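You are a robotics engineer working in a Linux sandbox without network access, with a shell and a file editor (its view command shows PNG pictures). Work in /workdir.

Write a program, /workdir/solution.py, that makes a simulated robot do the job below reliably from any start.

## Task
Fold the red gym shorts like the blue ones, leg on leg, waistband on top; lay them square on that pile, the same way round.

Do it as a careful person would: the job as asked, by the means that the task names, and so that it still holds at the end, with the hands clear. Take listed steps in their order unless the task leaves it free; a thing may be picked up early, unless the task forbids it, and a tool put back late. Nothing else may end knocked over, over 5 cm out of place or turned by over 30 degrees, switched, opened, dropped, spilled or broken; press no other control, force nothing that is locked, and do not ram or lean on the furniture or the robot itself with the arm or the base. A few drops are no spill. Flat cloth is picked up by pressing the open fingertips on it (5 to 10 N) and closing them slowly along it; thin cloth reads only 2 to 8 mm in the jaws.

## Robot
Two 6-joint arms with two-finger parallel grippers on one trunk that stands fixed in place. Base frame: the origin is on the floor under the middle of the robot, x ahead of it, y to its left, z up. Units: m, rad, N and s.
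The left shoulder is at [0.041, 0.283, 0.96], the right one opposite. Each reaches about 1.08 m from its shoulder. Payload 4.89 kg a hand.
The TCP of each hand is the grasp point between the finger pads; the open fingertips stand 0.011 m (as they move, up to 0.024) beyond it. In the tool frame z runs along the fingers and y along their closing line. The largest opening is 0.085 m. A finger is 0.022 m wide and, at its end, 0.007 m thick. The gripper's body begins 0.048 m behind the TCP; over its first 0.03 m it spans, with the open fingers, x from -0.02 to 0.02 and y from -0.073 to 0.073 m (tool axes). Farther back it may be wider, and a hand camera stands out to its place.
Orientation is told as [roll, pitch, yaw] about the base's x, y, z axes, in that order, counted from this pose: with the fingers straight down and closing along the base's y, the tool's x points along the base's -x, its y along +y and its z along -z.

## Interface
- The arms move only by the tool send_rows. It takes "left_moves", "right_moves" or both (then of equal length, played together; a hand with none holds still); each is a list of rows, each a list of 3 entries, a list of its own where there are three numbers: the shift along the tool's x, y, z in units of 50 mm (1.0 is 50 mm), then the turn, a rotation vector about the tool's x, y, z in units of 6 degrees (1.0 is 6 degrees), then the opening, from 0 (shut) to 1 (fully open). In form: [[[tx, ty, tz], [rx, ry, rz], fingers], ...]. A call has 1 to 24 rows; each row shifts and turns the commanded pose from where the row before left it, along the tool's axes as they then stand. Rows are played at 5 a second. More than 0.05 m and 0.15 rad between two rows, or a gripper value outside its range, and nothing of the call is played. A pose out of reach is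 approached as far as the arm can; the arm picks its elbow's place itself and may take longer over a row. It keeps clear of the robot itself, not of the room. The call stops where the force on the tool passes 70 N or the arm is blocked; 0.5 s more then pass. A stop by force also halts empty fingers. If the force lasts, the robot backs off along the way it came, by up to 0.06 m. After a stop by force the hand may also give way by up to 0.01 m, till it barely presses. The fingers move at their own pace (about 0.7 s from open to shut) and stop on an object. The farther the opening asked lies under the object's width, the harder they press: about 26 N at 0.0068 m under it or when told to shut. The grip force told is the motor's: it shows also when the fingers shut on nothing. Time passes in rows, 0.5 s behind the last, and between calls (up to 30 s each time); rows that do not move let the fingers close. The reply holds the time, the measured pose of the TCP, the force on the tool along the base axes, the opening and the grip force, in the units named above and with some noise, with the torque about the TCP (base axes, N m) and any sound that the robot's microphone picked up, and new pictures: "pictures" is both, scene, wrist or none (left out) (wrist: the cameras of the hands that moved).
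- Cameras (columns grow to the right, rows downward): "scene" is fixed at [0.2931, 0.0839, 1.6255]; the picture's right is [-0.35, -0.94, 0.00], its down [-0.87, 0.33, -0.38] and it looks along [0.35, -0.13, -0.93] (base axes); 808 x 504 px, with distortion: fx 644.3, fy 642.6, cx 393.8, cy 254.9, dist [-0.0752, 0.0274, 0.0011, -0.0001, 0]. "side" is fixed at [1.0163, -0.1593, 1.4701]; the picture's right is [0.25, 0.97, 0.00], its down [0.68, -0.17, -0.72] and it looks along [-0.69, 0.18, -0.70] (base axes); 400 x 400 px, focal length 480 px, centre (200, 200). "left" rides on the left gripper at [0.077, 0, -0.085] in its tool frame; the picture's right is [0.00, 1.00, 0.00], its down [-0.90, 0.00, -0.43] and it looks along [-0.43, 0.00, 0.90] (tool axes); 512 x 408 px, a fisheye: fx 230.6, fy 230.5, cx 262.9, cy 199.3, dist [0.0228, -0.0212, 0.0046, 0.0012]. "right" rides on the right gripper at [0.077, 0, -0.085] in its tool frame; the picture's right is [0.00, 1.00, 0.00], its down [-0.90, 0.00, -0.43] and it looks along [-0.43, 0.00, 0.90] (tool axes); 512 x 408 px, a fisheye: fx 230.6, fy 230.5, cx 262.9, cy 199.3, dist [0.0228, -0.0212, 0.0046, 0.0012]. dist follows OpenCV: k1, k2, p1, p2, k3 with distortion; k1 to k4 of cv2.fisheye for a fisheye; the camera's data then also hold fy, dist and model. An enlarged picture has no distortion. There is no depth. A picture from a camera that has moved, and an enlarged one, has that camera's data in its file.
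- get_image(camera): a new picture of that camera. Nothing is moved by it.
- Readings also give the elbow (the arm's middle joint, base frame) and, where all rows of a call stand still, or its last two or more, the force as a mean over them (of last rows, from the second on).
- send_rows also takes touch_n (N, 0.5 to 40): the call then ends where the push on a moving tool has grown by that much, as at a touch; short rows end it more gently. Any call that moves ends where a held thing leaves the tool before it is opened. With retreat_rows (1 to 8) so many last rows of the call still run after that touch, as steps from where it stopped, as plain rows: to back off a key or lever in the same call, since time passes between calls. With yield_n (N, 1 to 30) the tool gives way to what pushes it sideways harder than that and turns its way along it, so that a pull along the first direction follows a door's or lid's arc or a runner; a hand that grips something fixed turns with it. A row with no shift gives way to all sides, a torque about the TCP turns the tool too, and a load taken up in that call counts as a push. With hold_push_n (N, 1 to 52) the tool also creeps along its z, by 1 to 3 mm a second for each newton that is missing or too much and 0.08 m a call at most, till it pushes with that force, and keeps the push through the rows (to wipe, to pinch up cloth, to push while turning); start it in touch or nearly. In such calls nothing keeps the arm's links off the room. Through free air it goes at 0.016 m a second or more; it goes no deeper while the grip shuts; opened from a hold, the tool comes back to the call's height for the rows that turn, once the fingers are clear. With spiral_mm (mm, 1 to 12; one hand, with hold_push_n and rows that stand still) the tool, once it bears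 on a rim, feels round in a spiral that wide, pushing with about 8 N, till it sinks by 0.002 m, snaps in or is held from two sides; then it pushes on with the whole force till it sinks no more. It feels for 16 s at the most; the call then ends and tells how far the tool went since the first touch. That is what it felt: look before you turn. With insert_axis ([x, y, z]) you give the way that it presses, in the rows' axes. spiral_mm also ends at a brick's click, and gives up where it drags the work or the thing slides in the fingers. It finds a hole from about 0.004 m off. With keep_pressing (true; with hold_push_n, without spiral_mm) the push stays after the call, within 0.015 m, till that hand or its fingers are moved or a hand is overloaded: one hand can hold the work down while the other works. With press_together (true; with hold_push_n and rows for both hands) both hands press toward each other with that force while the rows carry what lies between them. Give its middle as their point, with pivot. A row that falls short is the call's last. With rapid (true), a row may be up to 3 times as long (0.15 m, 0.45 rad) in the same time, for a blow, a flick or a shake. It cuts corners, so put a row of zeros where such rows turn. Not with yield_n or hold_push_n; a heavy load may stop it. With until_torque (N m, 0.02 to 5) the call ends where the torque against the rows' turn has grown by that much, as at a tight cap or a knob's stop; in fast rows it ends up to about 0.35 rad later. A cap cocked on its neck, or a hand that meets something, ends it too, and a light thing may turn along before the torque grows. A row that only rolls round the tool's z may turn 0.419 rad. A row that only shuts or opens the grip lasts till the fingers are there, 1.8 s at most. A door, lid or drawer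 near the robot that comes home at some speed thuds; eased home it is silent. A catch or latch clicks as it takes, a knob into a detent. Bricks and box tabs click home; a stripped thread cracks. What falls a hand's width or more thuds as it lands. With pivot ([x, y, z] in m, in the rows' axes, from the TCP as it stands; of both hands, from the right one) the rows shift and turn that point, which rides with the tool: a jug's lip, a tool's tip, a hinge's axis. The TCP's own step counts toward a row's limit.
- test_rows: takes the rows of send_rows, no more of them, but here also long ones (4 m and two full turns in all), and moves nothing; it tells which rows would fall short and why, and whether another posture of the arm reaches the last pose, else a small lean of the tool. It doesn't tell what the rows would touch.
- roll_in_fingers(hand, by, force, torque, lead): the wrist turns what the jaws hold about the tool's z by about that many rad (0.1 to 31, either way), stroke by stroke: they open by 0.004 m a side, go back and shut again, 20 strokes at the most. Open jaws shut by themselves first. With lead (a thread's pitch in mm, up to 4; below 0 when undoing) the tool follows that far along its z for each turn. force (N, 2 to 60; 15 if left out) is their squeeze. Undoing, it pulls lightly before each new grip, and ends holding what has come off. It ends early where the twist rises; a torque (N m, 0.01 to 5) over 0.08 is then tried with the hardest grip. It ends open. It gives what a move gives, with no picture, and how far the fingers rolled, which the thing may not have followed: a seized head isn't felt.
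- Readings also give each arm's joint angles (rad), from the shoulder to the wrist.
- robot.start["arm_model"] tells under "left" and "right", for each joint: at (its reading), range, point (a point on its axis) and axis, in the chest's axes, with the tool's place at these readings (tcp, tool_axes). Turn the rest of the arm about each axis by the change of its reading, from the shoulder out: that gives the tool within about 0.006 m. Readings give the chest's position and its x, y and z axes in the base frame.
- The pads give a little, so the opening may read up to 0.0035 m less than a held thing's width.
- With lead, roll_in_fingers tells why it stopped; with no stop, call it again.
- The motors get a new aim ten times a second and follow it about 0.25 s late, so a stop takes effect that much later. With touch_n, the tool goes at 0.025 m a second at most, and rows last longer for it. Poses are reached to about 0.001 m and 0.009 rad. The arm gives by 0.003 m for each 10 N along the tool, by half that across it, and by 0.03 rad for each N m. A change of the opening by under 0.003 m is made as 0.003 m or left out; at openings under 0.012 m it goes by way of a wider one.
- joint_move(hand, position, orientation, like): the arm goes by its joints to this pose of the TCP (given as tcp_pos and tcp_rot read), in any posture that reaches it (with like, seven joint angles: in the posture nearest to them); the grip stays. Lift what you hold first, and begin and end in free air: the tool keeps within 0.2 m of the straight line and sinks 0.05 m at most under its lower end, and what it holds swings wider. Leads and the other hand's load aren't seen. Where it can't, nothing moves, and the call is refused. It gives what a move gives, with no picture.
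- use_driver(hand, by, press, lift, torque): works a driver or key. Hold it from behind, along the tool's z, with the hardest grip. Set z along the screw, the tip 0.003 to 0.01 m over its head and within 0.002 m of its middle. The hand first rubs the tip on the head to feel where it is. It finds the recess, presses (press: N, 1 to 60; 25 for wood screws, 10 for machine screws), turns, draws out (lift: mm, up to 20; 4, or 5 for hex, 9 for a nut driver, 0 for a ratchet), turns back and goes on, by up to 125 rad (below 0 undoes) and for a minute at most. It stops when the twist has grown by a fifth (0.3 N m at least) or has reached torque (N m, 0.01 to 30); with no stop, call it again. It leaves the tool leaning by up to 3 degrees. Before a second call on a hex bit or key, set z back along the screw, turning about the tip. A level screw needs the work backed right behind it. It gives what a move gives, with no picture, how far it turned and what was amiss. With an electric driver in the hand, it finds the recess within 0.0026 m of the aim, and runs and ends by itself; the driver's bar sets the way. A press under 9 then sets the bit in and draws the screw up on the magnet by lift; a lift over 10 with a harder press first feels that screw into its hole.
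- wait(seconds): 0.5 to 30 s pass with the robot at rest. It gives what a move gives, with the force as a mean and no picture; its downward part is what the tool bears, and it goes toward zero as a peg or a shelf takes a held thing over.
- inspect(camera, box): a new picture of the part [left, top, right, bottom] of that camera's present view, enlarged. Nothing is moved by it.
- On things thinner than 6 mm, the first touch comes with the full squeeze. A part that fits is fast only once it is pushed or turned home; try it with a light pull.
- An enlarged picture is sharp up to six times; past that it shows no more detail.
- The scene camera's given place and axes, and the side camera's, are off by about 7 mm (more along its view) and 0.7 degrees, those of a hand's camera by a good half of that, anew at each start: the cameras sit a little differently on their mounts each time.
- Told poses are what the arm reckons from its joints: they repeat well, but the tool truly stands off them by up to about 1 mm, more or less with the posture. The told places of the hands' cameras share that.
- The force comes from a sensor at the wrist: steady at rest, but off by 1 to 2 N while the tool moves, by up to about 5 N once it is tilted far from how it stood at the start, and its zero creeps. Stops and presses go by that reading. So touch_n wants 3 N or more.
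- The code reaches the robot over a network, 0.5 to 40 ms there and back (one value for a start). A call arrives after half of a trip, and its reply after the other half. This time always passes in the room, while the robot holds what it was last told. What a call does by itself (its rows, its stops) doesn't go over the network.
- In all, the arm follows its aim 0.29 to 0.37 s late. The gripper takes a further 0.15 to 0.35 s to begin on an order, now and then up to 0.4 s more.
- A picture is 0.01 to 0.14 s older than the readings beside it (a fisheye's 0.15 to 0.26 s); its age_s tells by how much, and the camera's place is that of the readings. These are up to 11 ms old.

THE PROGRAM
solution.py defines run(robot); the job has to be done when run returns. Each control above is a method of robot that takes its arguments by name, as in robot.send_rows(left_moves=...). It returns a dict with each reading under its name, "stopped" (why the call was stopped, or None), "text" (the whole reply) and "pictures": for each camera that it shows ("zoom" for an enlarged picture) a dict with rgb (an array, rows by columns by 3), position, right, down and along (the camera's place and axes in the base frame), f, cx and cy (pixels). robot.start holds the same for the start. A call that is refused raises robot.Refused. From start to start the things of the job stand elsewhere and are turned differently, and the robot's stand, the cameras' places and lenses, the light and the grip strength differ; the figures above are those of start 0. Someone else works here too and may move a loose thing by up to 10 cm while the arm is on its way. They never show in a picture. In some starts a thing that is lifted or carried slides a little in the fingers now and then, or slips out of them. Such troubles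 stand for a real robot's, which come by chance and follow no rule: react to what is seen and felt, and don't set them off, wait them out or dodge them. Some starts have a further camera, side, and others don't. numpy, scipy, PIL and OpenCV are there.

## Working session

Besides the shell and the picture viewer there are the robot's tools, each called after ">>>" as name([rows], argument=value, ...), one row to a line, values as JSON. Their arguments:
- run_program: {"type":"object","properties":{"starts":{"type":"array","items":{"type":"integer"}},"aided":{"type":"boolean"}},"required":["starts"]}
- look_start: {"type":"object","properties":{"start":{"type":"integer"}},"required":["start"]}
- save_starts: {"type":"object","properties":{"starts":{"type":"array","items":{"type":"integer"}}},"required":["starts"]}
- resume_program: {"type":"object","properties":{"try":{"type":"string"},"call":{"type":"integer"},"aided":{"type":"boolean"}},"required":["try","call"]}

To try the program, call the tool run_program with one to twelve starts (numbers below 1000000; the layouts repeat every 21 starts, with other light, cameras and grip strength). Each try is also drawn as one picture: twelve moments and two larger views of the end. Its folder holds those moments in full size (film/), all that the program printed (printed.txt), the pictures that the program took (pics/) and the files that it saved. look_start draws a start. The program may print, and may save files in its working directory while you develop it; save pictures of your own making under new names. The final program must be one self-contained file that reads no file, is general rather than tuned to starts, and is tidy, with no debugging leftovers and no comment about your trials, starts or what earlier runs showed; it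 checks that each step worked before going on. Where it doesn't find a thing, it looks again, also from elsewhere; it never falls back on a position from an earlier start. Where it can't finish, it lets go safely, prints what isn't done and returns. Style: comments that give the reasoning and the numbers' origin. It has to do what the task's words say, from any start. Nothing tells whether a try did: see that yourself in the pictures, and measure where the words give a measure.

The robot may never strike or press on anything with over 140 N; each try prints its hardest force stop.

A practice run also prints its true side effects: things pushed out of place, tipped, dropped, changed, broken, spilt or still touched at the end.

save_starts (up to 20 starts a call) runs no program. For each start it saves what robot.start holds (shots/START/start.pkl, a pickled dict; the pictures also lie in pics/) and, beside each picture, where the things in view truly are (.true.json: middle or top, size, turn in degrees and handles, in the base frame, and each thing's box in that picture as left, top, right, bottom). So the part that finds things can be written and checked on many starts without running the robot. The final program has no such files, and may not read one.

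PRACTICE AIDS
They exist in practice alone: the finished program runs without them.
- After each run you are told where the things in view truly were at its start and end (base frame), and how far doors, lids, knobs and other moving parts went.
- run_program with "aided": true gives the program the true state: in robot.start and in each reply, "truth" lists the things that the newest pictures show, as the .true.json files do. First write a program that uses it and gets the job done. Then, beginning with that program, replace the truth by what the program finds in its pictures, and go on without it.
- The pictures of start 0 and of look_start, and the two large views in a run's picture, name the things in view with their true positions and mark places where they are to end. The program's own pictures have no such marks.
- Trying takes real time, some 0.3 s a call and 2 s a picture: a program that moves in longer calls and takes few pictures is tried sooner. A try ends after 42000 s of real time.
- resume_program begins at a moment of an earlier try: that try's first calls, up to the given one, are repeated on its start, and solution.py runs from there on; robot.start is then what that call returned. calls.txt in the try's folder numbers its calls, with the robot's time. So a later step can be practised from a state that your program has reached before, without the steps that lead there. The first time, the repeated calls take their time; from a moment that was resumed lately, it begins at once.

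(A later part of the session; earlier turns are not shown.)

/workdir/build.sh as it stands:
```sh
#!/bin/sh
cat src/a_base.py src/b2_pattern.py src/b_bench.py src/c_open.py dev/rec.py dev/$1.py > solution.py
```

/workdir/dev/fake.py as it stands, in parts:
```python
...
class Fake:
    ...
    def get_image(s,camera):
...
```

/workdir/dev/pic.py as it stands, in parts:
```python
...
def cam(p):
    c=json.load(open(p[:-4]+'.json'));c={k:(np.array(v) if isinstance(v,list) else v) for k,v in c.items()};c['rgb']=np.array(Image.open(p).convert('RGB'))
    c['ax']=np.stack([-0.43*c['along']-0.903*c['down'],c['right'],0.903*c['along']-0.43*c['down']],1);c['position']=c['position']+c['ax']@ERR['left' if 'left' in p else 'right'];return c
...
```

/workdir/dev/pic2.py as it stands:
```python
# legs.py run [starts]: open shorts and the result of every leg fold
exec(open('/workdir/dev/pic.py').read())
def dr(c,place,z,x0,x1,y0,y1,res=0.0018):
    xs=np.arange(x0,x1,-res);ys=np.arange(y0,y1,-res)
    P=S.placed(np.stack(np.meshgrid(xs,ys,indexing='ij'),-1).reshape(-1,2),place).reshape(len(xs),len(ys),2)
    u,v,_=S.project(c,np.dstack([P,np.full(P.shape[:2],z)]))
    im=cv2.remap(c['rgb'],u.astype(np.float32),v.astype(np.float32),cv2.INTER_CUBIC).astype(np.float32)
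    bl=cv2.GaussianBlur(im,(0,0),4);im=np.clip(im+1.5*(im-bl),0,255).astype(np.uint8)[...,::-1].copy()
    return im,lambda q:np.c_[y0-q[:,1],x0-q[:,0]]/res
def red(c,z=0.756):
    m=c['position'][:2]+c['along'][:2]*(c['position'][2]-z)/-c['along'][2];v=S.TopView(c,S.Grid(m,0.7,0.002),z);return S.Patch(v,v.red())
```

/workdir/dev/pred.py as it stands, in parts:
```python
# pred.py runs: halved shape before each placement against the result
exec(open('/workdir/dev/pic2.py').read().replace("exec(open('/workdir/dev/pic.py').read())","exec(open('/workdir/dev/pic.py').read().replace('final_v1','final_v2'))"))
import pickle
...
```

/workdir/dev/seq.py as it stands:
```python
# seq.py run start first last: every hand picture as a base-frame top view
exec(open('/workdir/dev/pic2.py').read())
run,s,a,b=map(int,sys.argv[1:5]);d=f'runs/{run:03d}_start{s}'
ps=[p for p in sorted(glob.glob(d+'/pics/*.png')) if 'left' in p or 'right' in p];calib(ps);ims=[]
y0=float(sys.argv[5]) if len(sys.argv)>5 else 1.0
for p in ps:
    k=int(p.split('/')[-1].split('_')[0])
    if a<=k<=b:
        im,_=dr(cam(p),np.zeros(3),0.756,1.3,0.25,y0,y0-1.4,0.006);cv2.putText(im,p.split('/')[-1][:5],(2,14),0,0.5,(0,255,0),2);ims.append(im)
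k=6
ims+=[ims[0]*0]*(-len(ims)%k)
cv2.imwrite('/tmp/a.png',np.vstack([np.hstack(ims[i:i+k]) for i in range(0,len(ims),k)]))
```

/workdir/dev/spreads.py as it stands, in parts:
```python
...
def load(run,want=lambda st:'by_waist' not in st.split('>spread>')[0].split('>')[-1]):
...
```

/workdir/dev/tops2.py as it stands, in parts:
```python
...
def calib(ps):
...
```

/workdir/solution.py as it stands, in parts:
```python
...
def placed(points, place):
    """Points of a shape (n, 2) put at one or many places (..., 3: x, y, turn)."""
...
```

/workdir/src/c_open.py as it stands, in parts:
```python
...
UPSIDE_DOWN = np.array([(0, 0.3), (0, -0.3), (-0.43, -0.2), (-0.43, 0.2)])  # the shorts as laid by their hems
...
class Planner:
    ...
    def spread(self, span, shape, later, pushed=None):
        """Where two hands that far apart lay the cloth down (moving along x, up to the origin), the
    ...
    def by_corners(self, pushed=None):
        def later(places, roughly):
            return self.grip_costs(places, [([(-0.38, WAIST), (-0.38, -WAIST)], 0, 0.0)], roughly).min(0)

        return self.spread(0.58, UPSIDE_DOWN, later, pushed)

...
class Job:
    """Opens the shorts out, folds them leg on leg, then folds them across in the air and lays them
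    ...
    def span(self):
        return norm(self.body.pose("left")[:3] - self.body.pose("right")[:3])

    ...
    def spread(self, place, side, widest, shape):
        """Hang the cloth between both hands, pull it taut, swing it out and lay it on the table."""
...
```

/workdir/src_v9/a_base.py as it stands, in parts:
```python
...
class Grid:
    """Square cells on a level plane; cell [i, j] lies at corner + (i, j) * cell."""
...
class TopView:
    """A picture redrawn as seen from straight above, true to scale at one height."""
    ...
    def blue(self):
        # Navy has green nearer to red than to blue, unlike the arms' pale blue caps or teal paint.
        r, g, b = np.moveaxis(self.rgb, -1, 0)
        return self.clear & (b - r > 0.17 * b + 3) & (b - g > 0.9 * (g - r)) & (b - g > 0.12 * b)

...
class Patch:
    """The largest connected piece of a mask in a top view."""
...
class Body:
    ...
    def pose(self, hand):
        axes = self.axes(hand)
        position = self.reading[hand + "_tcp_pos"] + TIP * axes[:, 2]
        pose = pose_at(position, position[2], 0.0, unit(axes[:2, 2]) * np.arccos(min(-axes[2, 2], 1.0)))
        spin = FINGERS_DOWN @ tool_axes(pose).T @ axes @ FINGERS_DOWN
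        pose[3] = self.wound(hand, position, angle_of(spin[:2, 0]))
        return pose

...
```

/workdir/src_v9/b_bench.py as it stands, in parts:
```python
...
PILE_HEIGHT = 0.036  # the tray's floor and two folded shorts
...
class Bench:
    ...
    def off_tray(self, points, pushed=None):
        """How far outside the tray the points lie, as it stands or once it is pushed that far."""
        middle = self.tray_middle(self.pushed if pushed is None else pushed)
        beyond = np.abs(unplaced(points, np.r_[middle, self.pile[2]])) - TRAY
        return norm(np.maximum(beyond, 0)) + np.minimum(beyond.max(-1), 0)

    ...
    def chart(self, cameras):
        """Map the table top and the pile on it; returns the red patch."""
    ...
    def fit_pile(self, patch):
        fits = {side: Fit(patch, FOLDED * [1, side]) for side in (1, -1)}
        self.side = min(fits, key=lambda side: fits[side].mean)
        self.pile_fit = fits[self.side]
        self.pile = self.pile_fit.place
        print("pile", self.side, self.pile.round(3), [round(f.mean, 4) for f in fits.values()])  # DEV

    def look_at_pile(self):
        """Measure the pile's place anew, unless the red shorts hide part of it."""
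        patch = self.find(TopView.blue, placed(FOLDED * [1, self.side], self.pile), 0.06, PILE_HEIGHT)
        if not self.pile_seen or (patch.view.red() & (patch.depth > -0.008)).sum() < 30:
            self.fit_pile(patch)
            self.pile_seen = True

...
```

View /workdir/runs/036_start2226/film.png

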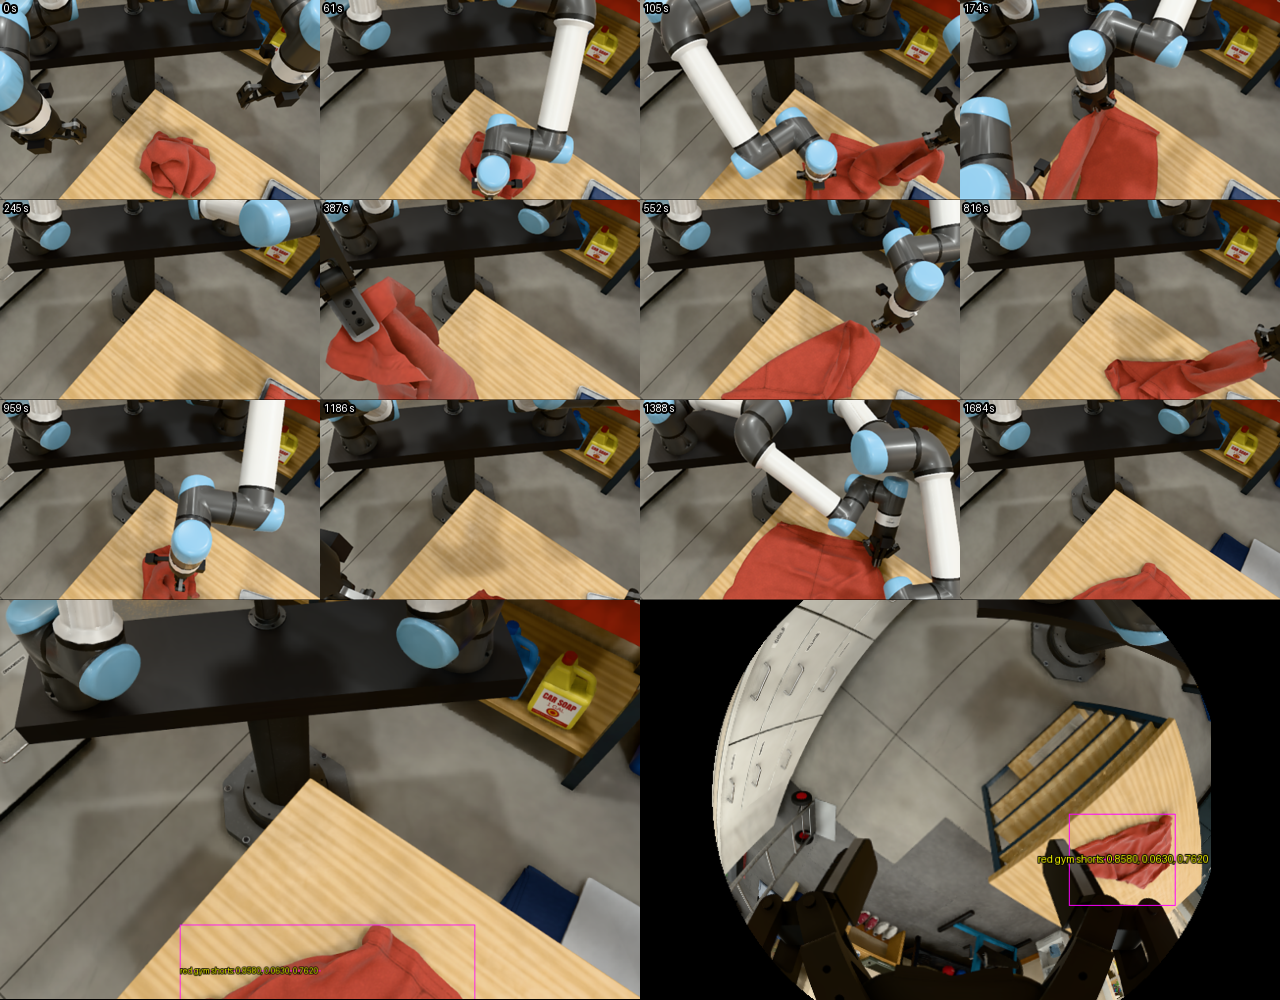

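```bash
cd /workdir; sed -i 's/1.3,0.25,y0,y0-1.4,0.006/1.45,0.35,y0,y0-1.4,0.006/' dev/seq.py; python dev/seq.py 36 2226 100 400 0.9; cp /tmp/a.png /tmp/s1.png; python dev/seq.py 36 2226 400 800 0.9; cp /tmp/a.png /tmp/s2.png; ls runs/036_start2226/pics/*.png | sed 's/.*\///;s/.png//' | tr '\n' ' '; echo; awk '{printf "%s:%s%s ", $1, $2, ($4=="get_image"?"*":"")}' runs/036_start2226/calls.txt
```

```text
000_left 000_right 000_scene 000_side 002_left 003_right 011_left 013_left 016_left 018_left 021_right 023_right 026_right 028_right 031_left 033_right 046_left 056_right 071_right 086_left 092_left 093_right 099_left 101_left 109_left 111_left 122_left 125_left 133_left 144_left 152_right 165_left 184_right 194_left 203_left 216_left 229_left 242_left 244_left 246_left 255_left 263_right 275_left 287_left 302_right 312_left 313_right 319_left 321_left 328_left 330_left 345_left 347_left 355_left 357_left 359_left 368_left 376_right 387_right 399_left 404_left 405_right 410_left 412_left 420_left 422_left 438_left 440_left 447_left 449_left 464_left 472_right 483_left 495_left 507_right 520_left 532_left 544_left 555_left 567_right 578_left 593_left 598_right 599_left 604_right 610_left 612_left 619_left 621_left 623_left 626_left 640_left 642_left 649_left 651_left 653_right 663_left 670_right 679_left 688_left 695_right 707_left 709_left 716_left 718_left 720_right 722_right 
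1:2.1 2:2.1* 3:2.2* 4:4.8 5:6.5 6:9.2 7:10.8 8:13.4 9:13.5* 10:17.2 11:17.2* 12:20.9 13:21.0* 14:24.6 15:24.7* 16:27.6 17:27.6* 18:31.4 19:31.4* 20:35.1 21:35.1* 22:38.8 23:38.9* 24:42.0 25:42.0* 26:45.3 27:45.3* 28:55.0 29:56.9 30:60.5 31:66.2 32:69.3 33:70.8 34:72.1 35:75.0 36:75.0* 37:76.9 38:78.8 39:82.3 40:87.2 41:90.0 42:93.1 43:93.2* 44:95.3 45:97.2 46:104.9 47:111.0 48:114.5 49:117.9 50:120.0 51:122.8 52:124.5 53:127.8 54:127.9* 55:135.4 56:137.3 57:145.3 58:150.0 59:151.5 60:154.2 61:156.3 62:157.7 63:159.6 64:162.5 65:162.5* 66:164.9 67:166.8 68:169.3 69:173.6 70:173.6* 71:173.7* 72:177.1 73:178.5 74:180.2 75:183.7 76:183.8* 77:187.5 78:187.5* 79:190.1 80:191.6 81:194.1 82:196.6 83:198.3 84:201.0 85:201.0* 86:203.5 87:203.5* 88:206.2 89:208.1 90:214.0 91:218.9 92:222.0 93:224.0 94:225.7 95:229.2 96:229.2* 97:231.4 98:231.4* 99:234.2 100:235.7 101:238.2 102:240.7 103:242.6 104:244.9 105:244.9* 106:247.4 107:249.1 108:250.6 109:254.1 110:259.2 111:262.1 112:264.4 113:265.7 114:268.2 115:268.2* 116:270.0 117:271.8 118:275.1 119:280.1 120:283.2 121:286.3 122:286.3* 123:287.8 124:289.7 125:293.4 126:299.4 127:303.9 128:306.4 129:308.5 130:310.0 131:311.6 132:314.4 133:314.4* 134:317.7 135:319.6 136:328.1 137:333.6 138:338.6 139:341.1 140:343.4 141:346.5 142:347.9 143:350.6 144:356.1 145:359.8 146:361.3 147:362.6 148:364.9 149:364.9* 150:367.1 151:369.0 152:381.5 153:386.6 154:389.6 155:391.1 156:392.4 157:395.3 158:395.3* 159:398.4 160:400.2 161:403.9 162:409.4 163:410.3 164:412.8 165:415.9 166:415.9* 167:418.1 168:420.0 169:427.9 170:434.4 171:436.4 172:439.6 173:442.0 174:444.1 175:446.5 176:448.2 177:450.9 178:450.9* 179:454.1 180:455.9 181:468.2 182:473.7 183:474.6 184:477.5 185:480.0 186:482.1 187:484.5 188:486.2 189:488.9 190:488.9* 191:496.4 192:498.3 193:507.2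 194:511.7 195:513.3 196:516.0 197:518.1 198:519.6 199:521.2 200:524.4 201:524.4* 202:526.6 203:526.7* 204:528.5 205:528.5* 206:530.9 207:532.8 208:537.3 209:542.4 210:545.4 211:546.8 212:548.1 213:550.6 214:550.7* 215:552.4 216:554.3 217:566.1 218:571.2 219:574.1 220:577.2 221:577.2* 222:579.4 223:581.3 224:589.0 225:595.2 226:599.7 227:602.2 228:604.3 229:605.8 230:607.5 231:610.2 232:610.2* 233:618.1 234:620.0 235:623.9 236:628.4 237:630.2 238:633.1 239:635.1 240:636.6 241:638.3 242:641.4 243:641.5* 244:644.1 245:646.0 246:649.3 247:651.4 248:653.0 249:654.3 250:656.2 251:659.5 252:661.4 253:663.1 254:665.0 255:666.7 256:669.8 257:669.8* 258:672.8 259:674.7 260:678.0 261:679.9 262:681.5 263:682.8 264:684.7 265:687.2 266:691.6 267:691.7* 268:691.7* 269:695.4 270:696.9 271:698.6 272:702.1 273:702.1* 274:705.8 275:705.9* 276:708.5 277:709.9 278:712.4 279:714.7 280:716.4 281:719.1 282:719.1* 283:721.6 284:721.6* 285:724.3 286:726.2 287:733.5 288:738.6 289:740.9 290:742.9 291:744.1 292:746.8 293:748.5 294:751.5 295:752.9 296:754.2 297:757.4 298:757.4* 299:759.9 300:760.0* 301:763.4 302:764.8 303:767.4 304:769.6 305:771.5 306:775.0 307:775.0* 308:777.7 309:777.7* 310:779.6 311:779.7* 312:781.4 313:783.4 314:787.7 315:793.2 316:796.2 317:797.6 318:798.9 319:801.4 320:801.5* 321:803.4 322:805.3 323:808.7 324:813.7 325:816.5 326:819.6 327:819.6* 328:821.8 329:823.6 330:827.3 331:833.0 332:836.6 333:839.1 334:841.2 335:843.6 336:845.3 337:848.5 338:848.5* 339:856.0 340:857.9 341:862.3 342:866.6 343:868.2 344:871.1 345:873.2 346:874.9 347:876.6 348:879.7 349:879.8* 350:882.3 351:884.2 352:886.9 353:891.4 354:891.4* 355:891.4* 356:895.0 357:896.5 358:898.2 359:901.7 360:901.7* 361:905.9 362:905.9* 363:910.3 364:911.8 365:914.3 366:916.8 367:918.5 368:921.2 369:921.2* 370:923.6 371:923.7*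 372:926.2 373:928.1 374:933.8 375:939.1 376:941.2 377:943.2 378:944.5 379:948.1 380:953.6 381:954.5 382:958.2 383:959.5 384:960.7 385:963.2 386:963.3* 387:966.2 388:966.2* 389:969.7 390:971.1 391:973.7 392:976.0 393:977.9 394:981.5 395:981.6* 396:984.6 397:984.6* 398:986.8 399:988.7 400:1005.2 401:1007.6 402:1009.2 403:1010.5 404:1012.4 405:1031.1 406:1036.0 407:1038.9 408:1040.4 409:1042.0 410:1044.5 411:1044.5* 412:1046.3 413:1048.1 414:1052.2 415:1057.7 416:1061.1 417:1064.2 418:1064.2* 419:1067.0 420:1068.8 421:1073.5 422:1080.7 423:1083.4 424:1086.0 425:1088.1 426:1090.7 427:1092.4 428:1095.5 429:1095.5* 430:1103.8 431:1105.7 432:1114.0 433:1118.2 434:1120.4 435:1123.5 436:1125.6 437:1126.8 438:1128.7 439:1131.6 440:1131.6* 441:1139.1 442:1141.0 443:1148.8 444:1154.2 445:1155.9 446:1157.5 447:1158.8 448:1161.1 449:1163.8 450:1167.2 451:1170.3 452:1170.3* 453:1173.2 454:1175.1 455:1179.2 456:1186.3 457:1187.6 458:1192.7 459:1195.6 460:1197.7 461:1200.1 462:1201.7 463:1205.3 464:1205.3* 465:1208.8 466:1210.7 467:1215.0 468:1220.5 469:1221.3 470:1224.0 471:1226.6 472:1228.7 473:1230.7 474:1232.3 475:1235.3 476:1235.3* 477:1243.7 478:1246.4 479:1250.1 480:1254.4 481:1256.0 482:1259.2 483:1261.3 484:1262.8 485:1264.5 486:1267.4 487:1267.4* 488:1275.2 489:1277.0 490:1285.3 491:1289.8 492:1291.2 493:1294.3 494:1296.4 495:1297.9 496:1299.6 497:1302.5 498:1302.5* 499:1306.3 500:1308.2 501:1313.1 502:1317.4 503:1321.5 504:1324.2 505:1326.4 506:1328.7 507:1330.4 508:1333.5 509:1333.5* 510:1341.0 511:1342.9 512:1347.0 513:1351.7 514:1353.5 515:1356.7 516:1358.7 517:1360.2 518:1361.9 519:1364.8 520:1364.8* 521:1369.5 522:1371.8 523:1375.3 524:1378.3 525:1380.0 526:1381.3 527:1383.2 528:1386.0 529:1387.9 530:1389.6 531:1392.0 532:1393.7 533:1397.7 534:1397.7* 535:1401.7 536:1404.7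 537:1407.3 538:1411.1 539:1411.1* 540:1411.2* 541:1414.8 542:1416.3 543:1418.1 544:1422.1 545:1422.1* 546:1425.2 547:1427.1 548:1431.0 549:1432.7 550:1435.8 551:1435.8* 552:1438.6 553:1438.6* 554:1441.9 555:1442.8 556:1443.8 557:1448.7 558:1450.4 559:1453.3 560:1453.3* 561:1455.7 562:1455.7* 563:1459.2 564:1459.3* 565:1462.5 566:1462.5* 567:1465.8 568:1467.7 569:1474.2 570:1479.1 571:1480.1 572:1481.7 573:1483.8 574:1485.9 575:1487.0 576:1490.0 577:1491.5 578:1492.8 579:1496.0 580:1496.1* 581:1498.8 582:1498.8* 583:1503.2 584:1504.1 585:1505.2 586:1509.2 587:1510.9 588:1513.4 589:1513.5* 590:1515.6 591:1515.6* 592:1519.0 593:1519.1* 594:1522.9 595:1524.8 596:1528.5 597:1533.4 598:1536.4 599:1537.8 600:1539.1 601:1541.6 602:1541.7* 603:1544.3 604:1546.2 605:1550.3 606:1555.0 607:1557.5 608:1560.6 609:1560.6* 610:1562.3 611:1563.6 612:1566.3 613:1570.4 614:1574.1 615:1575.6 616:1576.8 617:1579.2 618:1579.2* 619:1581.5 620:1583.4 621:1587.1 622:1592.0 623:1594.9 624:1596.2 625:1597.5 626:1600.0 627:1600.0* 628:1601.8 629:1603.6 630:1611.7 631:1616.6 632:1619.3 633:1622.4 634:1622.5* 635:1625.6 636:1627.5 637:1631.8 638:1638.0 639:1643.3 640:1645.8 641:1647.9 642:1649.4 643:1651.1 644:1654.2 645:1654.2* 646:1657.3 647:1657.3* 648:1661.9 649:1663.4 650:1665.9 651:1669.6 652:1671.3 653:1674.0 654:1674.0* 655:1676.2 656:1676.3* 657:1679.4 658:1679.5* 659:1681.3 660:1681.3* 661:1684.2 
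```

View /tmp/s1.png

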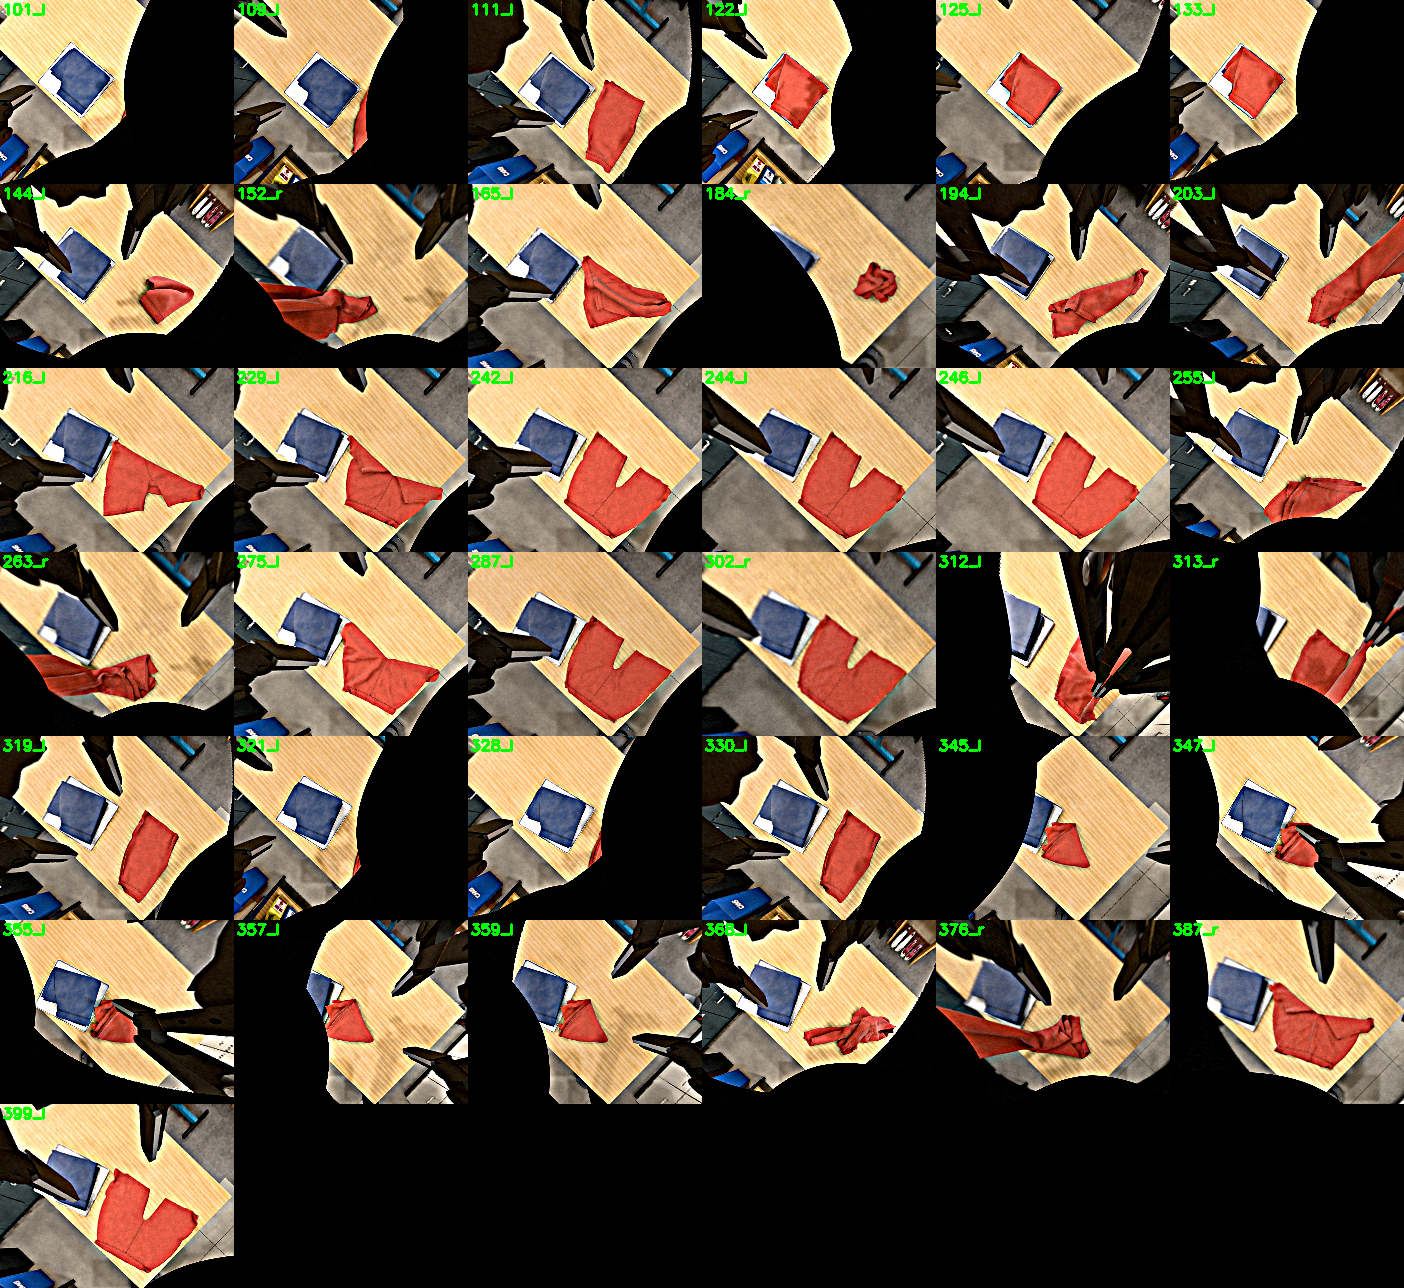

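View /tmp/s2.png

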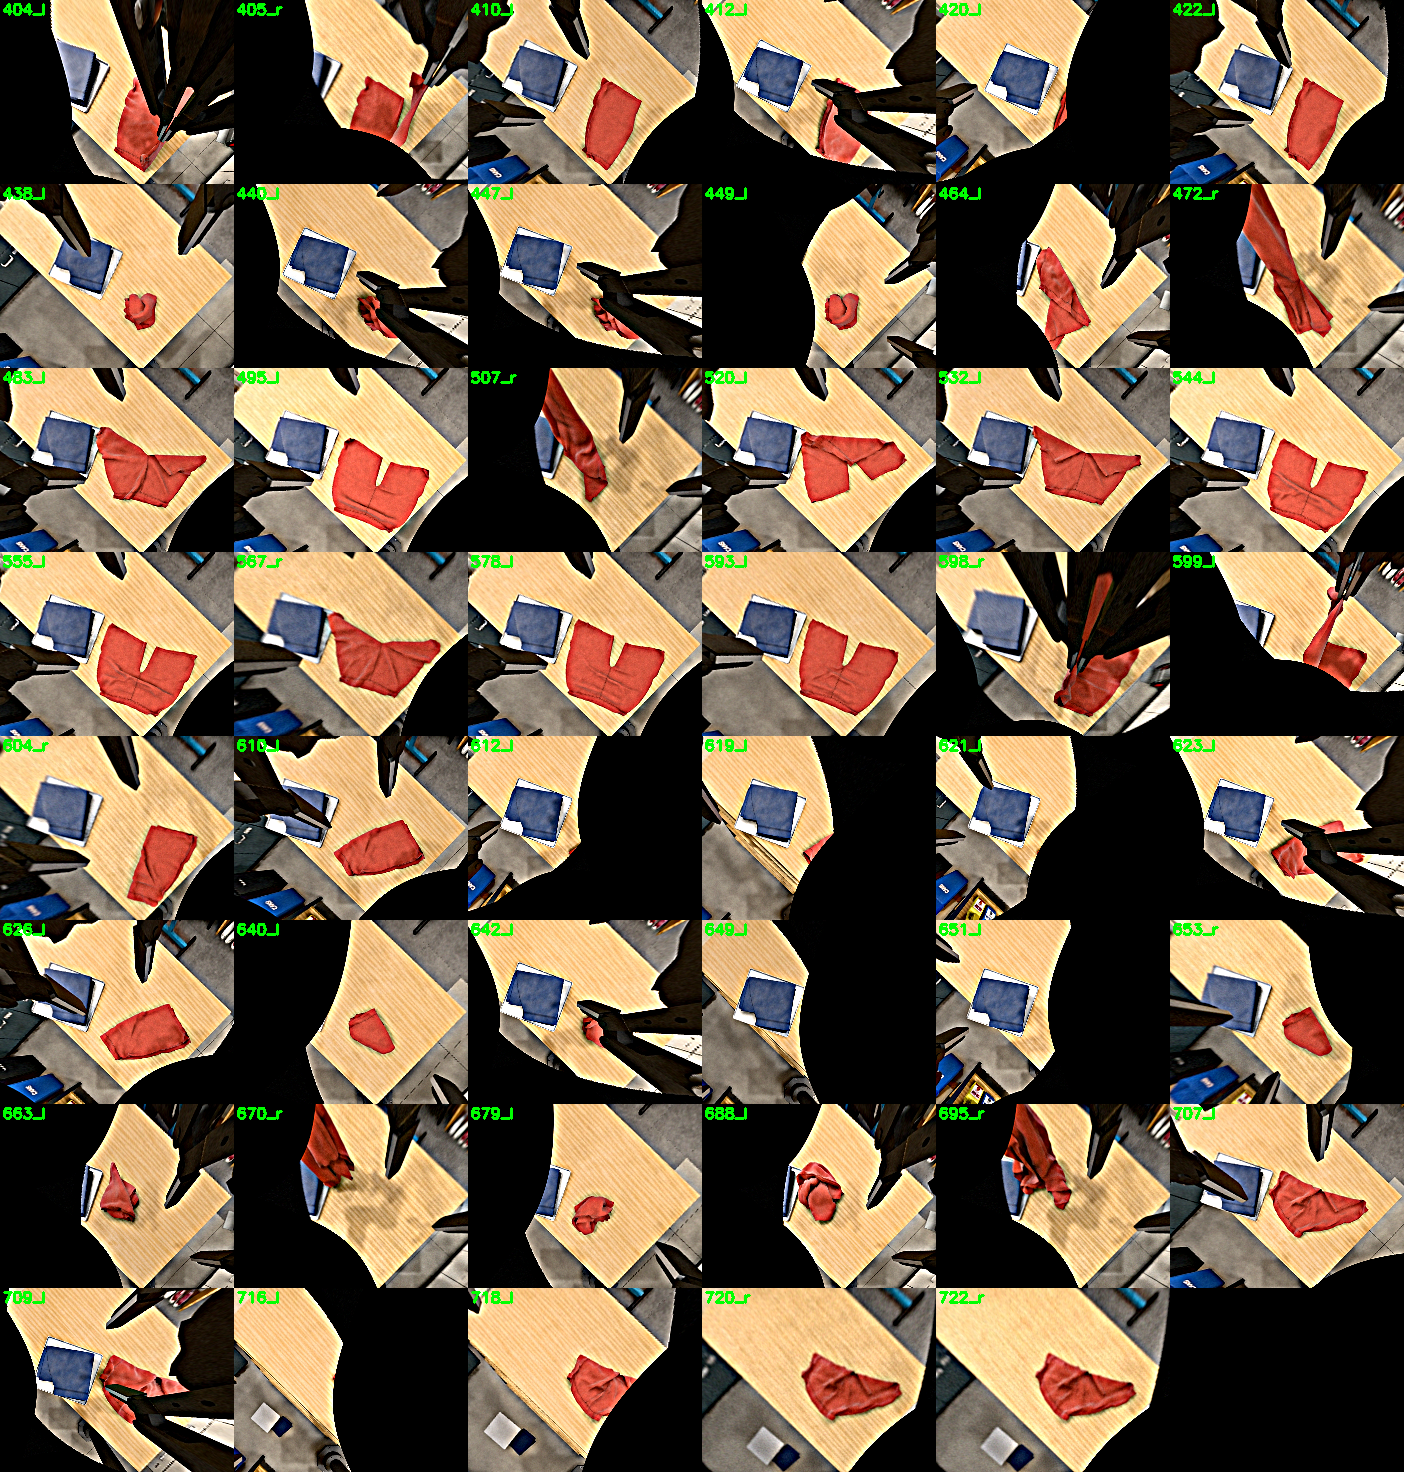

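```bash
cd /workdir; cat dev/pic2.py; cat > dev/z1.py <<'E'
exec(open('/workdir/dev/pic2.py').read())
d='runs/036_start2226'
ps=[p for p in sorted(glob.glob(d+'/pics/*.png')) if 'left' in p or 'right' in p];calib(ps);ims=[]
for p in ps:
    k=int(p.split('/')[-1].split('_')[0])
    if k in(31,133,165,194,203,216,229,242,321):
        im,_=dr(cam(p),np.zeros(3),0.765,1.35,0.45,0.8,-0.4,0.0025);cv2.putText(im,p.split('/')[-1][:5],(2,14),0,0.5,(0,255,0),2);ims.append(im)
cv2.imwrite('/tmp/a.png',np.vstack([np.hstack(ims[i:i+3]) for i in range(0,9,3)]))
E
python dev/z1.py
```

```text
# legs.py run [starts]: open shorts and the result of every leg fold
exec(open('/workdir/dev/pic.py').read())
def dr(c,place,z,x0,x1,y0,y1,res=0.0018):
    xs=np.arange(x0,x1,-res);ys=np.arange(y0,y1,-res)
    P=S.placed(np.stack(np.meshgrid(xs,ys,indexing='ij'),-1).reshape(-1,2),place).reshape(len(xs),len(ys),2)
    u,v,_=S.project(c,np.dstack([P,np.full(P.shape[:2],z)]))
    im=cv2.remap(c['rgb'],u.astype(np.float32),v.astype(np.float32),cv2.INTER_CUBIC).astype(np.float32)
    bl=cv2.GaussianBlur(im,(0,0),4);im=np.clip(im+1.5*(im-bl),0,255).astype(np.uint8)[...,::-1].copy()
    return im,lambda q:np.c_[y0-q[:,1],x0-q[:,0]]/res
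def red(c,z=0.756):
    m=c['position'][:2]+c['along'][:2]*(c['position'][2]-z)/-c['along'][2];v=S.TopView(c,S.Grid(m,0.7,0.002),z);return S.Patch(v,v.red())
```

View /tmp/a.png

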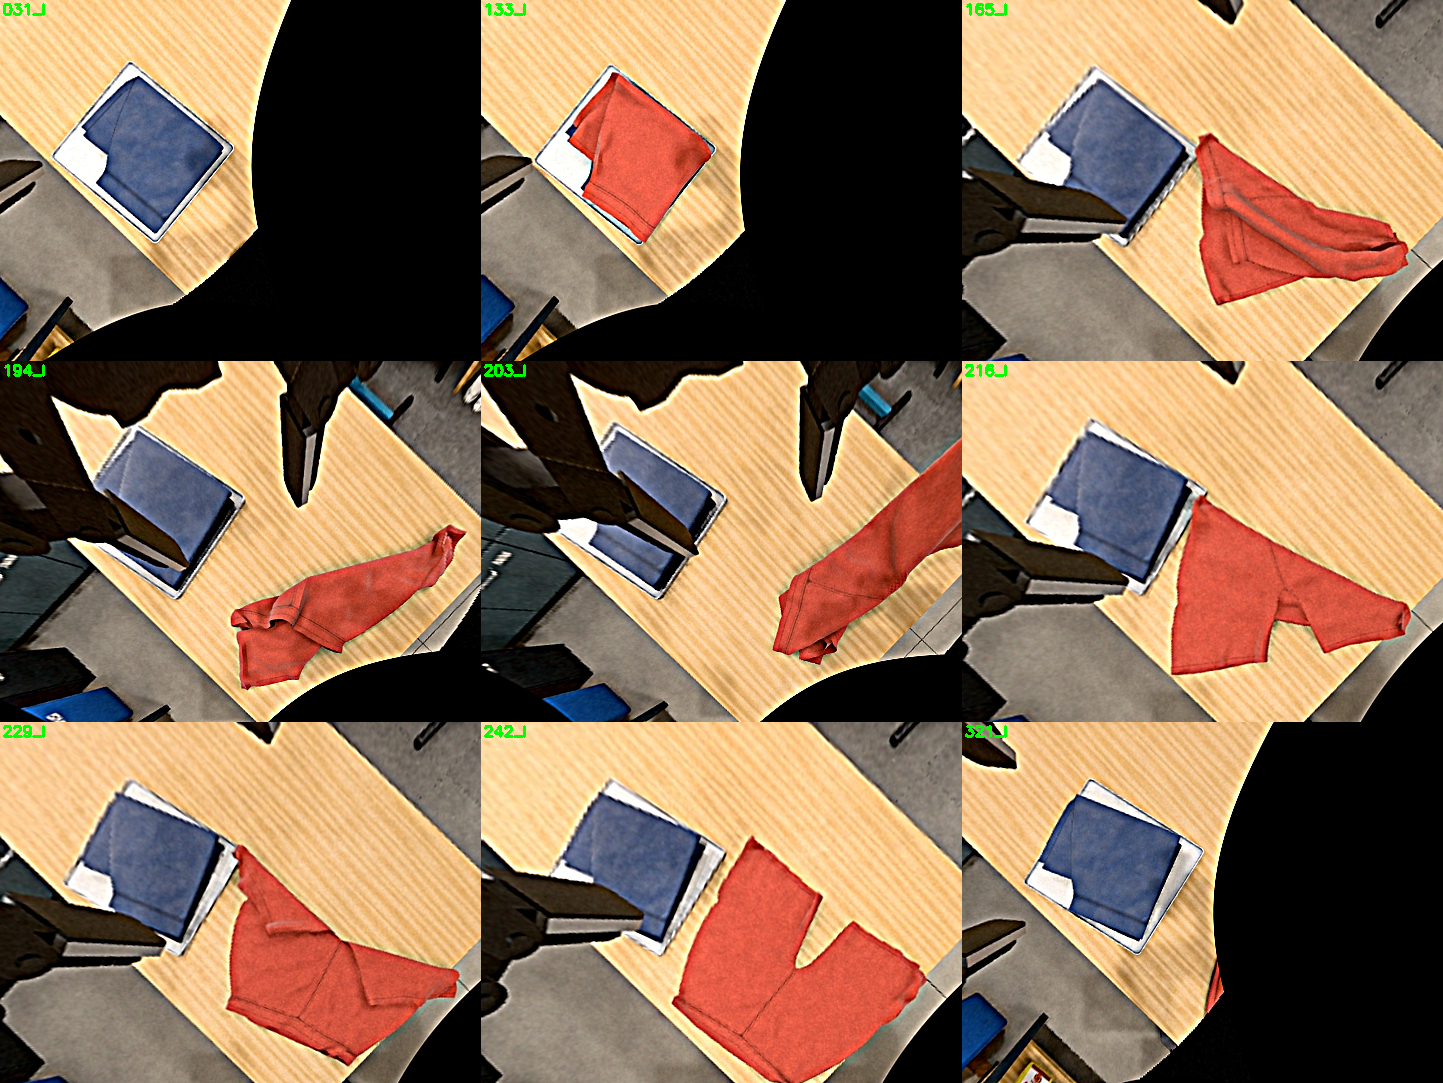

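```bash
cd /workdir; cat > dev/knock.py <<'E'

OUT=sys.stdout
import json
from PIL import Image
def cam(p):
    c=json.load(open(p[:-4]+'.json'));c={k:(np.array(v) if isinstance(v,list) else v) for k,v in c.items()};c['rgb']=np.array(Image.open(p).convert('RGB'));return c
def setup(robot):
    robot.start=pickle.load(open('/workdir/shots/2226/start.pkl','rb'));j=Job(robot);b=j.bench;b.top=0.75;d='/workdir/runs/036_start2226/pics/'
    j.cloth=b.chart([cam(d+n) for n in('002_left.png','003_right.png')])
    b.mount_error=dict(left=np.array([.0038,0,0]),right=np.array([-.0051,.0053,0]))
    c=cam(d+'031_left.png');ax=np.stack([-0.43*c['along']-0.903*c['down'],c['right'],0.903*c['along']-0.43*c['down']],1);c['position']=c['position']+ax@b.mount_error['left']
    v=TopView(c,Grid(b.pile[:2],0.5,0.002),b.top+PILE_HEIGHT);b.fit_pile(Patch(v,v.blue()));b.pile_seen=True
    return j
def main(robot):
    j=setup(robot);b=j.bench;j.body.reading=robot.wait(seconds=0.5);j.body.opening.update(left=0.0,right=0.0);p0=b.pile.copy()
    carry=j.carry
    def watched(*a,**k):
        carry(*a,**k);r=j.body.reading
        if j.body.pose('left')[2]<0.95:
            o=robot.get_image(camera='left');robot.get_image(camera='right');P=j.body.pose('left')
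            print('left',P.round(3),'off tray',b.off_tray(P[:2]).round(3),r['left_contact_force'],r['right_contact_force'],'span',j.span().round(3),[(t['name'][:12],t.get('centre'),t.get('yaw',t.get('turn'))) for t in o['truth'] if not t['name'].startswith('red')],file=OUT)
    j.carry=watched
    plan=j.planner.by_corners();print('plan',plan,file=OUT)
    try: j.spread(*plan[:2],0.66,UPSIDE_DOWN)
    except Setback as e: print('setback',e,file=OUT)
    b.pile_seen=False;b.look_at_pile();print('pile moved',(b.pile-p0).round(3),file=OUT)
E
./build.sh knock; python dev/tops2.py 036 2217 2218 2219 2220 2221 2222 2223 2224 2225 2233 2235 | grep '>>'; cp /tmp/a.png /tmp/tops036.png
```

```text
   >> 2217 shift [-5.  2.] turn -0.5 deg size [5. 8.] own-shape stick-out 12 at [-61. 259.] | past blue 9 at [-61. 251.]
   >> 2218 shift [-2. -1.] turn 3.1 deg size [21. -1.] own-shape stick-out 10 at [18. 27.] | past blue 13 at [18. 19.]
   >> 2219 shift [-0. -2.] turn -0.8 deg size [21. 10.] own-shape stick-out 14 at [-65. 292.] | past blue 13 at [-57. 283.]
   >> 2220 shift [-1. -2.] turn 0.5 deg size [19.  6.] own-shape stick-out 10 at [-64. 278.] | past blue 10 at [-274.   84.]
   >> 2221 shift [-1.  5.] turn 0.1 deg size [20. 10.] own-shape stick-out 13 at [14. 28.] | past blue 12 at [14. 28.]
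   >> 2222 shift [ 2. -5.] turn 2.0 deg size [21. 12.] own-shape stick-out 12 at [ 12. 173.] | past blue 15 at [17. 25.]
   >> 2223 shift [-2.  0.] turn -1.6 deg size [ 5. 11.] own-shape stick-out 10 at [-243.  -10.] | past blue 8 at [-20. -11.]
   >> 2224 shift [-3.  3.] turn -0.3 deg size [13.  5.] own-shape stick-out 12 at [  8. 176.] | past blue 12 at [-275.  273.]
   >> 2225 shift [2. 2.] turn -1.0 deg size [4. 3.] own-shape stick-out 10 at [-52. 211.] | past blue 14 at [-52. 219.]
   >> 2233 shift [1. 0.] turn -0.2 deg size [22. 10.] own-shape stick-out 14 at [12. 27.] | past blue 12 at [12. 27.]
   >> 2235 shift [0. 5.] turn -0.3 deg size [4. 8.] own-shape stick-out 9 at [-244.  279.] | past blue 12 at [-27. -13.]
```

>>> save_starts(starts=[2226])

```text
shots/2226: start.pkl, pics/000_scene.true.json, pics/000_right.true.json, pics/000_left.true.json, pics/000_side.true.json
```

```bash
cd /workdir; mkdir -p /tmp/q; cd /tmp/q; python - <<'E'
exec(open('/workdir/solution.py').read())
class R: pass
j=setup(R());b=j.bench;place,side,c=j.planner.by_corners()
for y in(.27,.29,.31,.33): print(y,b.off_tray(placed([(x,y) for x in(-.2,-.125,-.09,-.06,-.02)],place)).round(3))
E
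```

```text
pile -1 [0.789 0.431 2.415] [np.float64(0.0096), np.float64(0.0055)]
pile -1 [0.777 0.412 2.454] [np.float64(0.0086), np.float64(0.0026)]
spread plan [ 0.894 -0.056  5.76 ] 0.0088 room 0.014
0.27 [0.027 0.015 0.009 0.004 0.031]
0.29 [ 0.007 -0.005 -0.011 -0.012  0.028]
0.31 [-0.012 -0.025 -0.03  -0.015  0.024]
0.33 [-0.032 -0.044 -0.048 -0.018  0.021]
```

```bash
cd /workdir; ./build.sh knock; tail -5 solution.py; ls runs | tail -2
```

```text
    j.carry=watched
    plan=j.planner.by_corners();print('plan',plan,file=OUT)
    try: j.spread(*plan[:2],0.66,UPSIDE_DOWN)
    except Setback as e: print('setback',e,file=OUT)
    b.pile_seen=False;b.look_at_pile();print('pile moved',(b.pile-p0).round(3),file=OUT)
036_start2233
036_start2235
```

>>> resume_program(try="036_start2226", call=169, aided=true)

```text
start 2226: the program ran to its end; ended at 446 s after 8 calls; force stops 0; side effects: pile tray was pushed out of place; gym shorts is still touched; picture: runs/038_start2226/film.png
truly, at the start (base frame, m): red gym shorts middle [0.638, 0.086, 0.782], its own corners (two of the hem, then the upper outer ends) [[0.657, 0.047, 0.751], [0.751, 0.127, 0.751], [0.691, 0.214, 0.756], [0.572, 0.159, 0.752]], the middle of its top edge [0.683, 0.153, 0.751], 18% lying open
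truly, at the end (base frame, m): red gym shorts middle [0.81, 0.033, 0.763], its own corners (two of the hem, then the upper outer ends) [[0.722, -0.294, 0.763], [0.602, 0.283, 0.76], [1.01, 0.234, 0.787], [0.787, 0.08, 0.751]], the middle of its top edge [0.907, 0.156, 0.754], 60% lying open; folded blue shorts middle [1.005, 0.399, 0.779], turned 62.0 degrees; folded blue shorts middle [1.011, 0.391, 0.762], turned 59.0 degrees; linen tray middle [1.005, 0.405, 0.756], turned 60.0 degrees
plan (array([ 0.894     , -0.056     ,  5.75958653]), 1, np.float64(0.00883400205956322))
left [ 0.938  0.274  0.838 -0.772 -0.007  0.013] off tray -0.022 [-1.8, -2.3, 1.7] [0.9, 3.0, -0.1] span 0.617 [('folded blue ', [0.982, 0.418, 0.778], 58.0), ('folded blue ', [0.987, 0.414, 0.762], 55.0), ('linen tray', [0.983, 0.424, 0.756], 56.0)]
setback the hands did not get to their goal
CRASH  self.pile), 0.06, PILE_HEIGHT)
  File "solution.py", line 696, in find
    view = self.view(points, margin, height)
  File "solution.py", line 686, in view
    raise Setback("no hand's camera can get to that part of the table")
<run_path>.Setback: no hand's camera can get to that part of the table
```

```bash
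cd /workdir; cp final_v6.py solution.py; grep -E '^#|EXTRA|TRUE' runs/038_start2226/log.txt | cut -c1-420; ls runs | tail -3; cat runs/037*/printed.txt; cat shots/2226/pics/*.true.json | grep -i -A8 tray | head -20; python - <<'E'
import pickle,glob,cv2,numpy as np
ims=[]
for f in sorted(glob.glob('/workdir/runs/038_start2226/my/0*.pkl')):
    d=pickle.load(open(f,'rb'))
    for k,c in d['pictures'].items():
        im=cv2.resize(c['rgb'][...,::-1],None,fx=1.5,fy=1.5);cv2.putText(im,f[-7:-4]+k,(5,20),0,.7,(0,255,0),2);ims.append(im)
cv2.imwrite('/tmp/a.png',np.hstack(ims))
E
```

```text
#1 wait  {'seconds': 0.5}
#2 t=435.8 w=63 spread>hang>watched>carry>play n=24  l[0.823, 0.232, 1.271] F[-2.0, -1.0, 1.2] M[-0.01, -0.17, 0.05] w0.0027 g9.6 r[0.722, -0.265, 1.275] F[-0.2, 0.9, -0.6] M[0.02, -0.07, 0.02] w0.0032 g33.2 
    TRUE [[0.715, -0.253, 1.245], [0.78, 0.192, 0.807], [0.85, 0.243, 1.221], [0.802, 0.038, 0.977]] [0.853, 0.164, 1.098] 0.28 1.271
#3 t=437.9 w=77 spread>hang>watched>carry>play n=7  l[0.89, 0.237, 1.269] F[-3.0, -1.4, 0.3] M[0.03, -0.19, 0.1] w0.0027 g9.6 r[0.644, -0.207, 1.275] F[0.7, 0.9, -1.0] M[0.01, 0.01, 0.02] w0.0032 g32.9 
    TRUE [[0.641, -0.193, 1.245], [0.843, 0.2, 0.805], [0.925, 0.238, 1.22], [0.816, 0.056, 0.977]] [0.904, 0.161, 1.099] 0.28 1.271
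#4 t=441.2 w=98 spread>watched>carry>play n=4 {'touch_n': 5} l[0.916, 0.283, 1.272] F[-4.7, -3.3, 0.6] M[-0.19, -0.09, 0.04] w0.0027 g9.0 r[0.618, -0.256, 1.274] F[1.6, 4.2, -0.9] M[0.11, -0.17, 0.01] w0.0032 g33.0 STOP stopped in row 3 (left hand): the force on the tool changed by as much as was asked; the commanded pose now li
    TRUE [[0.616, -0.241, 1.248], [0.806, 0.142, 0.856], [0.946, 0.276, 1.218], [0.841, 0.04, 1.02]] [0.896, 0.175, 1.134] 0.25 1.27
#5 t=443.7 w=114 spread>watched>carry>play n=8 {'rapid': True} l[0.938, 0.274, 0.862] F[-1.8, -2.3, 1.7] M[-0.14, -0.03, 0.08] w0.0027 g9.8 r[0.631, -0.261, 0.865] F[0.9, 3.0, -0.1] M[0.05, -0.13, 0.02] w0.0032 g33.1 
    TRUE [[0.629, -0.246, 0.839], [0.571, 0.314, 0.758], [0.945, 0.278, 0.801], [0.779, 0.088, 0.751]] [0.877, 0.164, 0.751] 0.51 0.861
#6 get_image spread>watched {'camera': 'left'}
#7 get_image spread>watched {'camera': 'right'}
#8 t=445.9 w=133 spread>watched>carry>play n=7  l[1.022, 0.22, 0.813] F[-15.2, 3.2, 39.3] M[0.23, 0.31, 0.13] w0.0027 g9.5 r[0.724, -0.309, 0.788] F[0.8, 2.6, 0.2] M[0.11, -0.07, 0.0] w0.0032 g33.5 
    TRUE [[0.722, -0.294, 0.763], [0.602, 0.283, 0.76], [1.01, 0.234, 0.787], [0.787, 0.08, 0.751]] [0.907, 0.156, 0.754] 0.6 0.809
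036_start2233
036_start2235
038_start2226cat: 'runs/037*/printed.txt': No such file or directory
```

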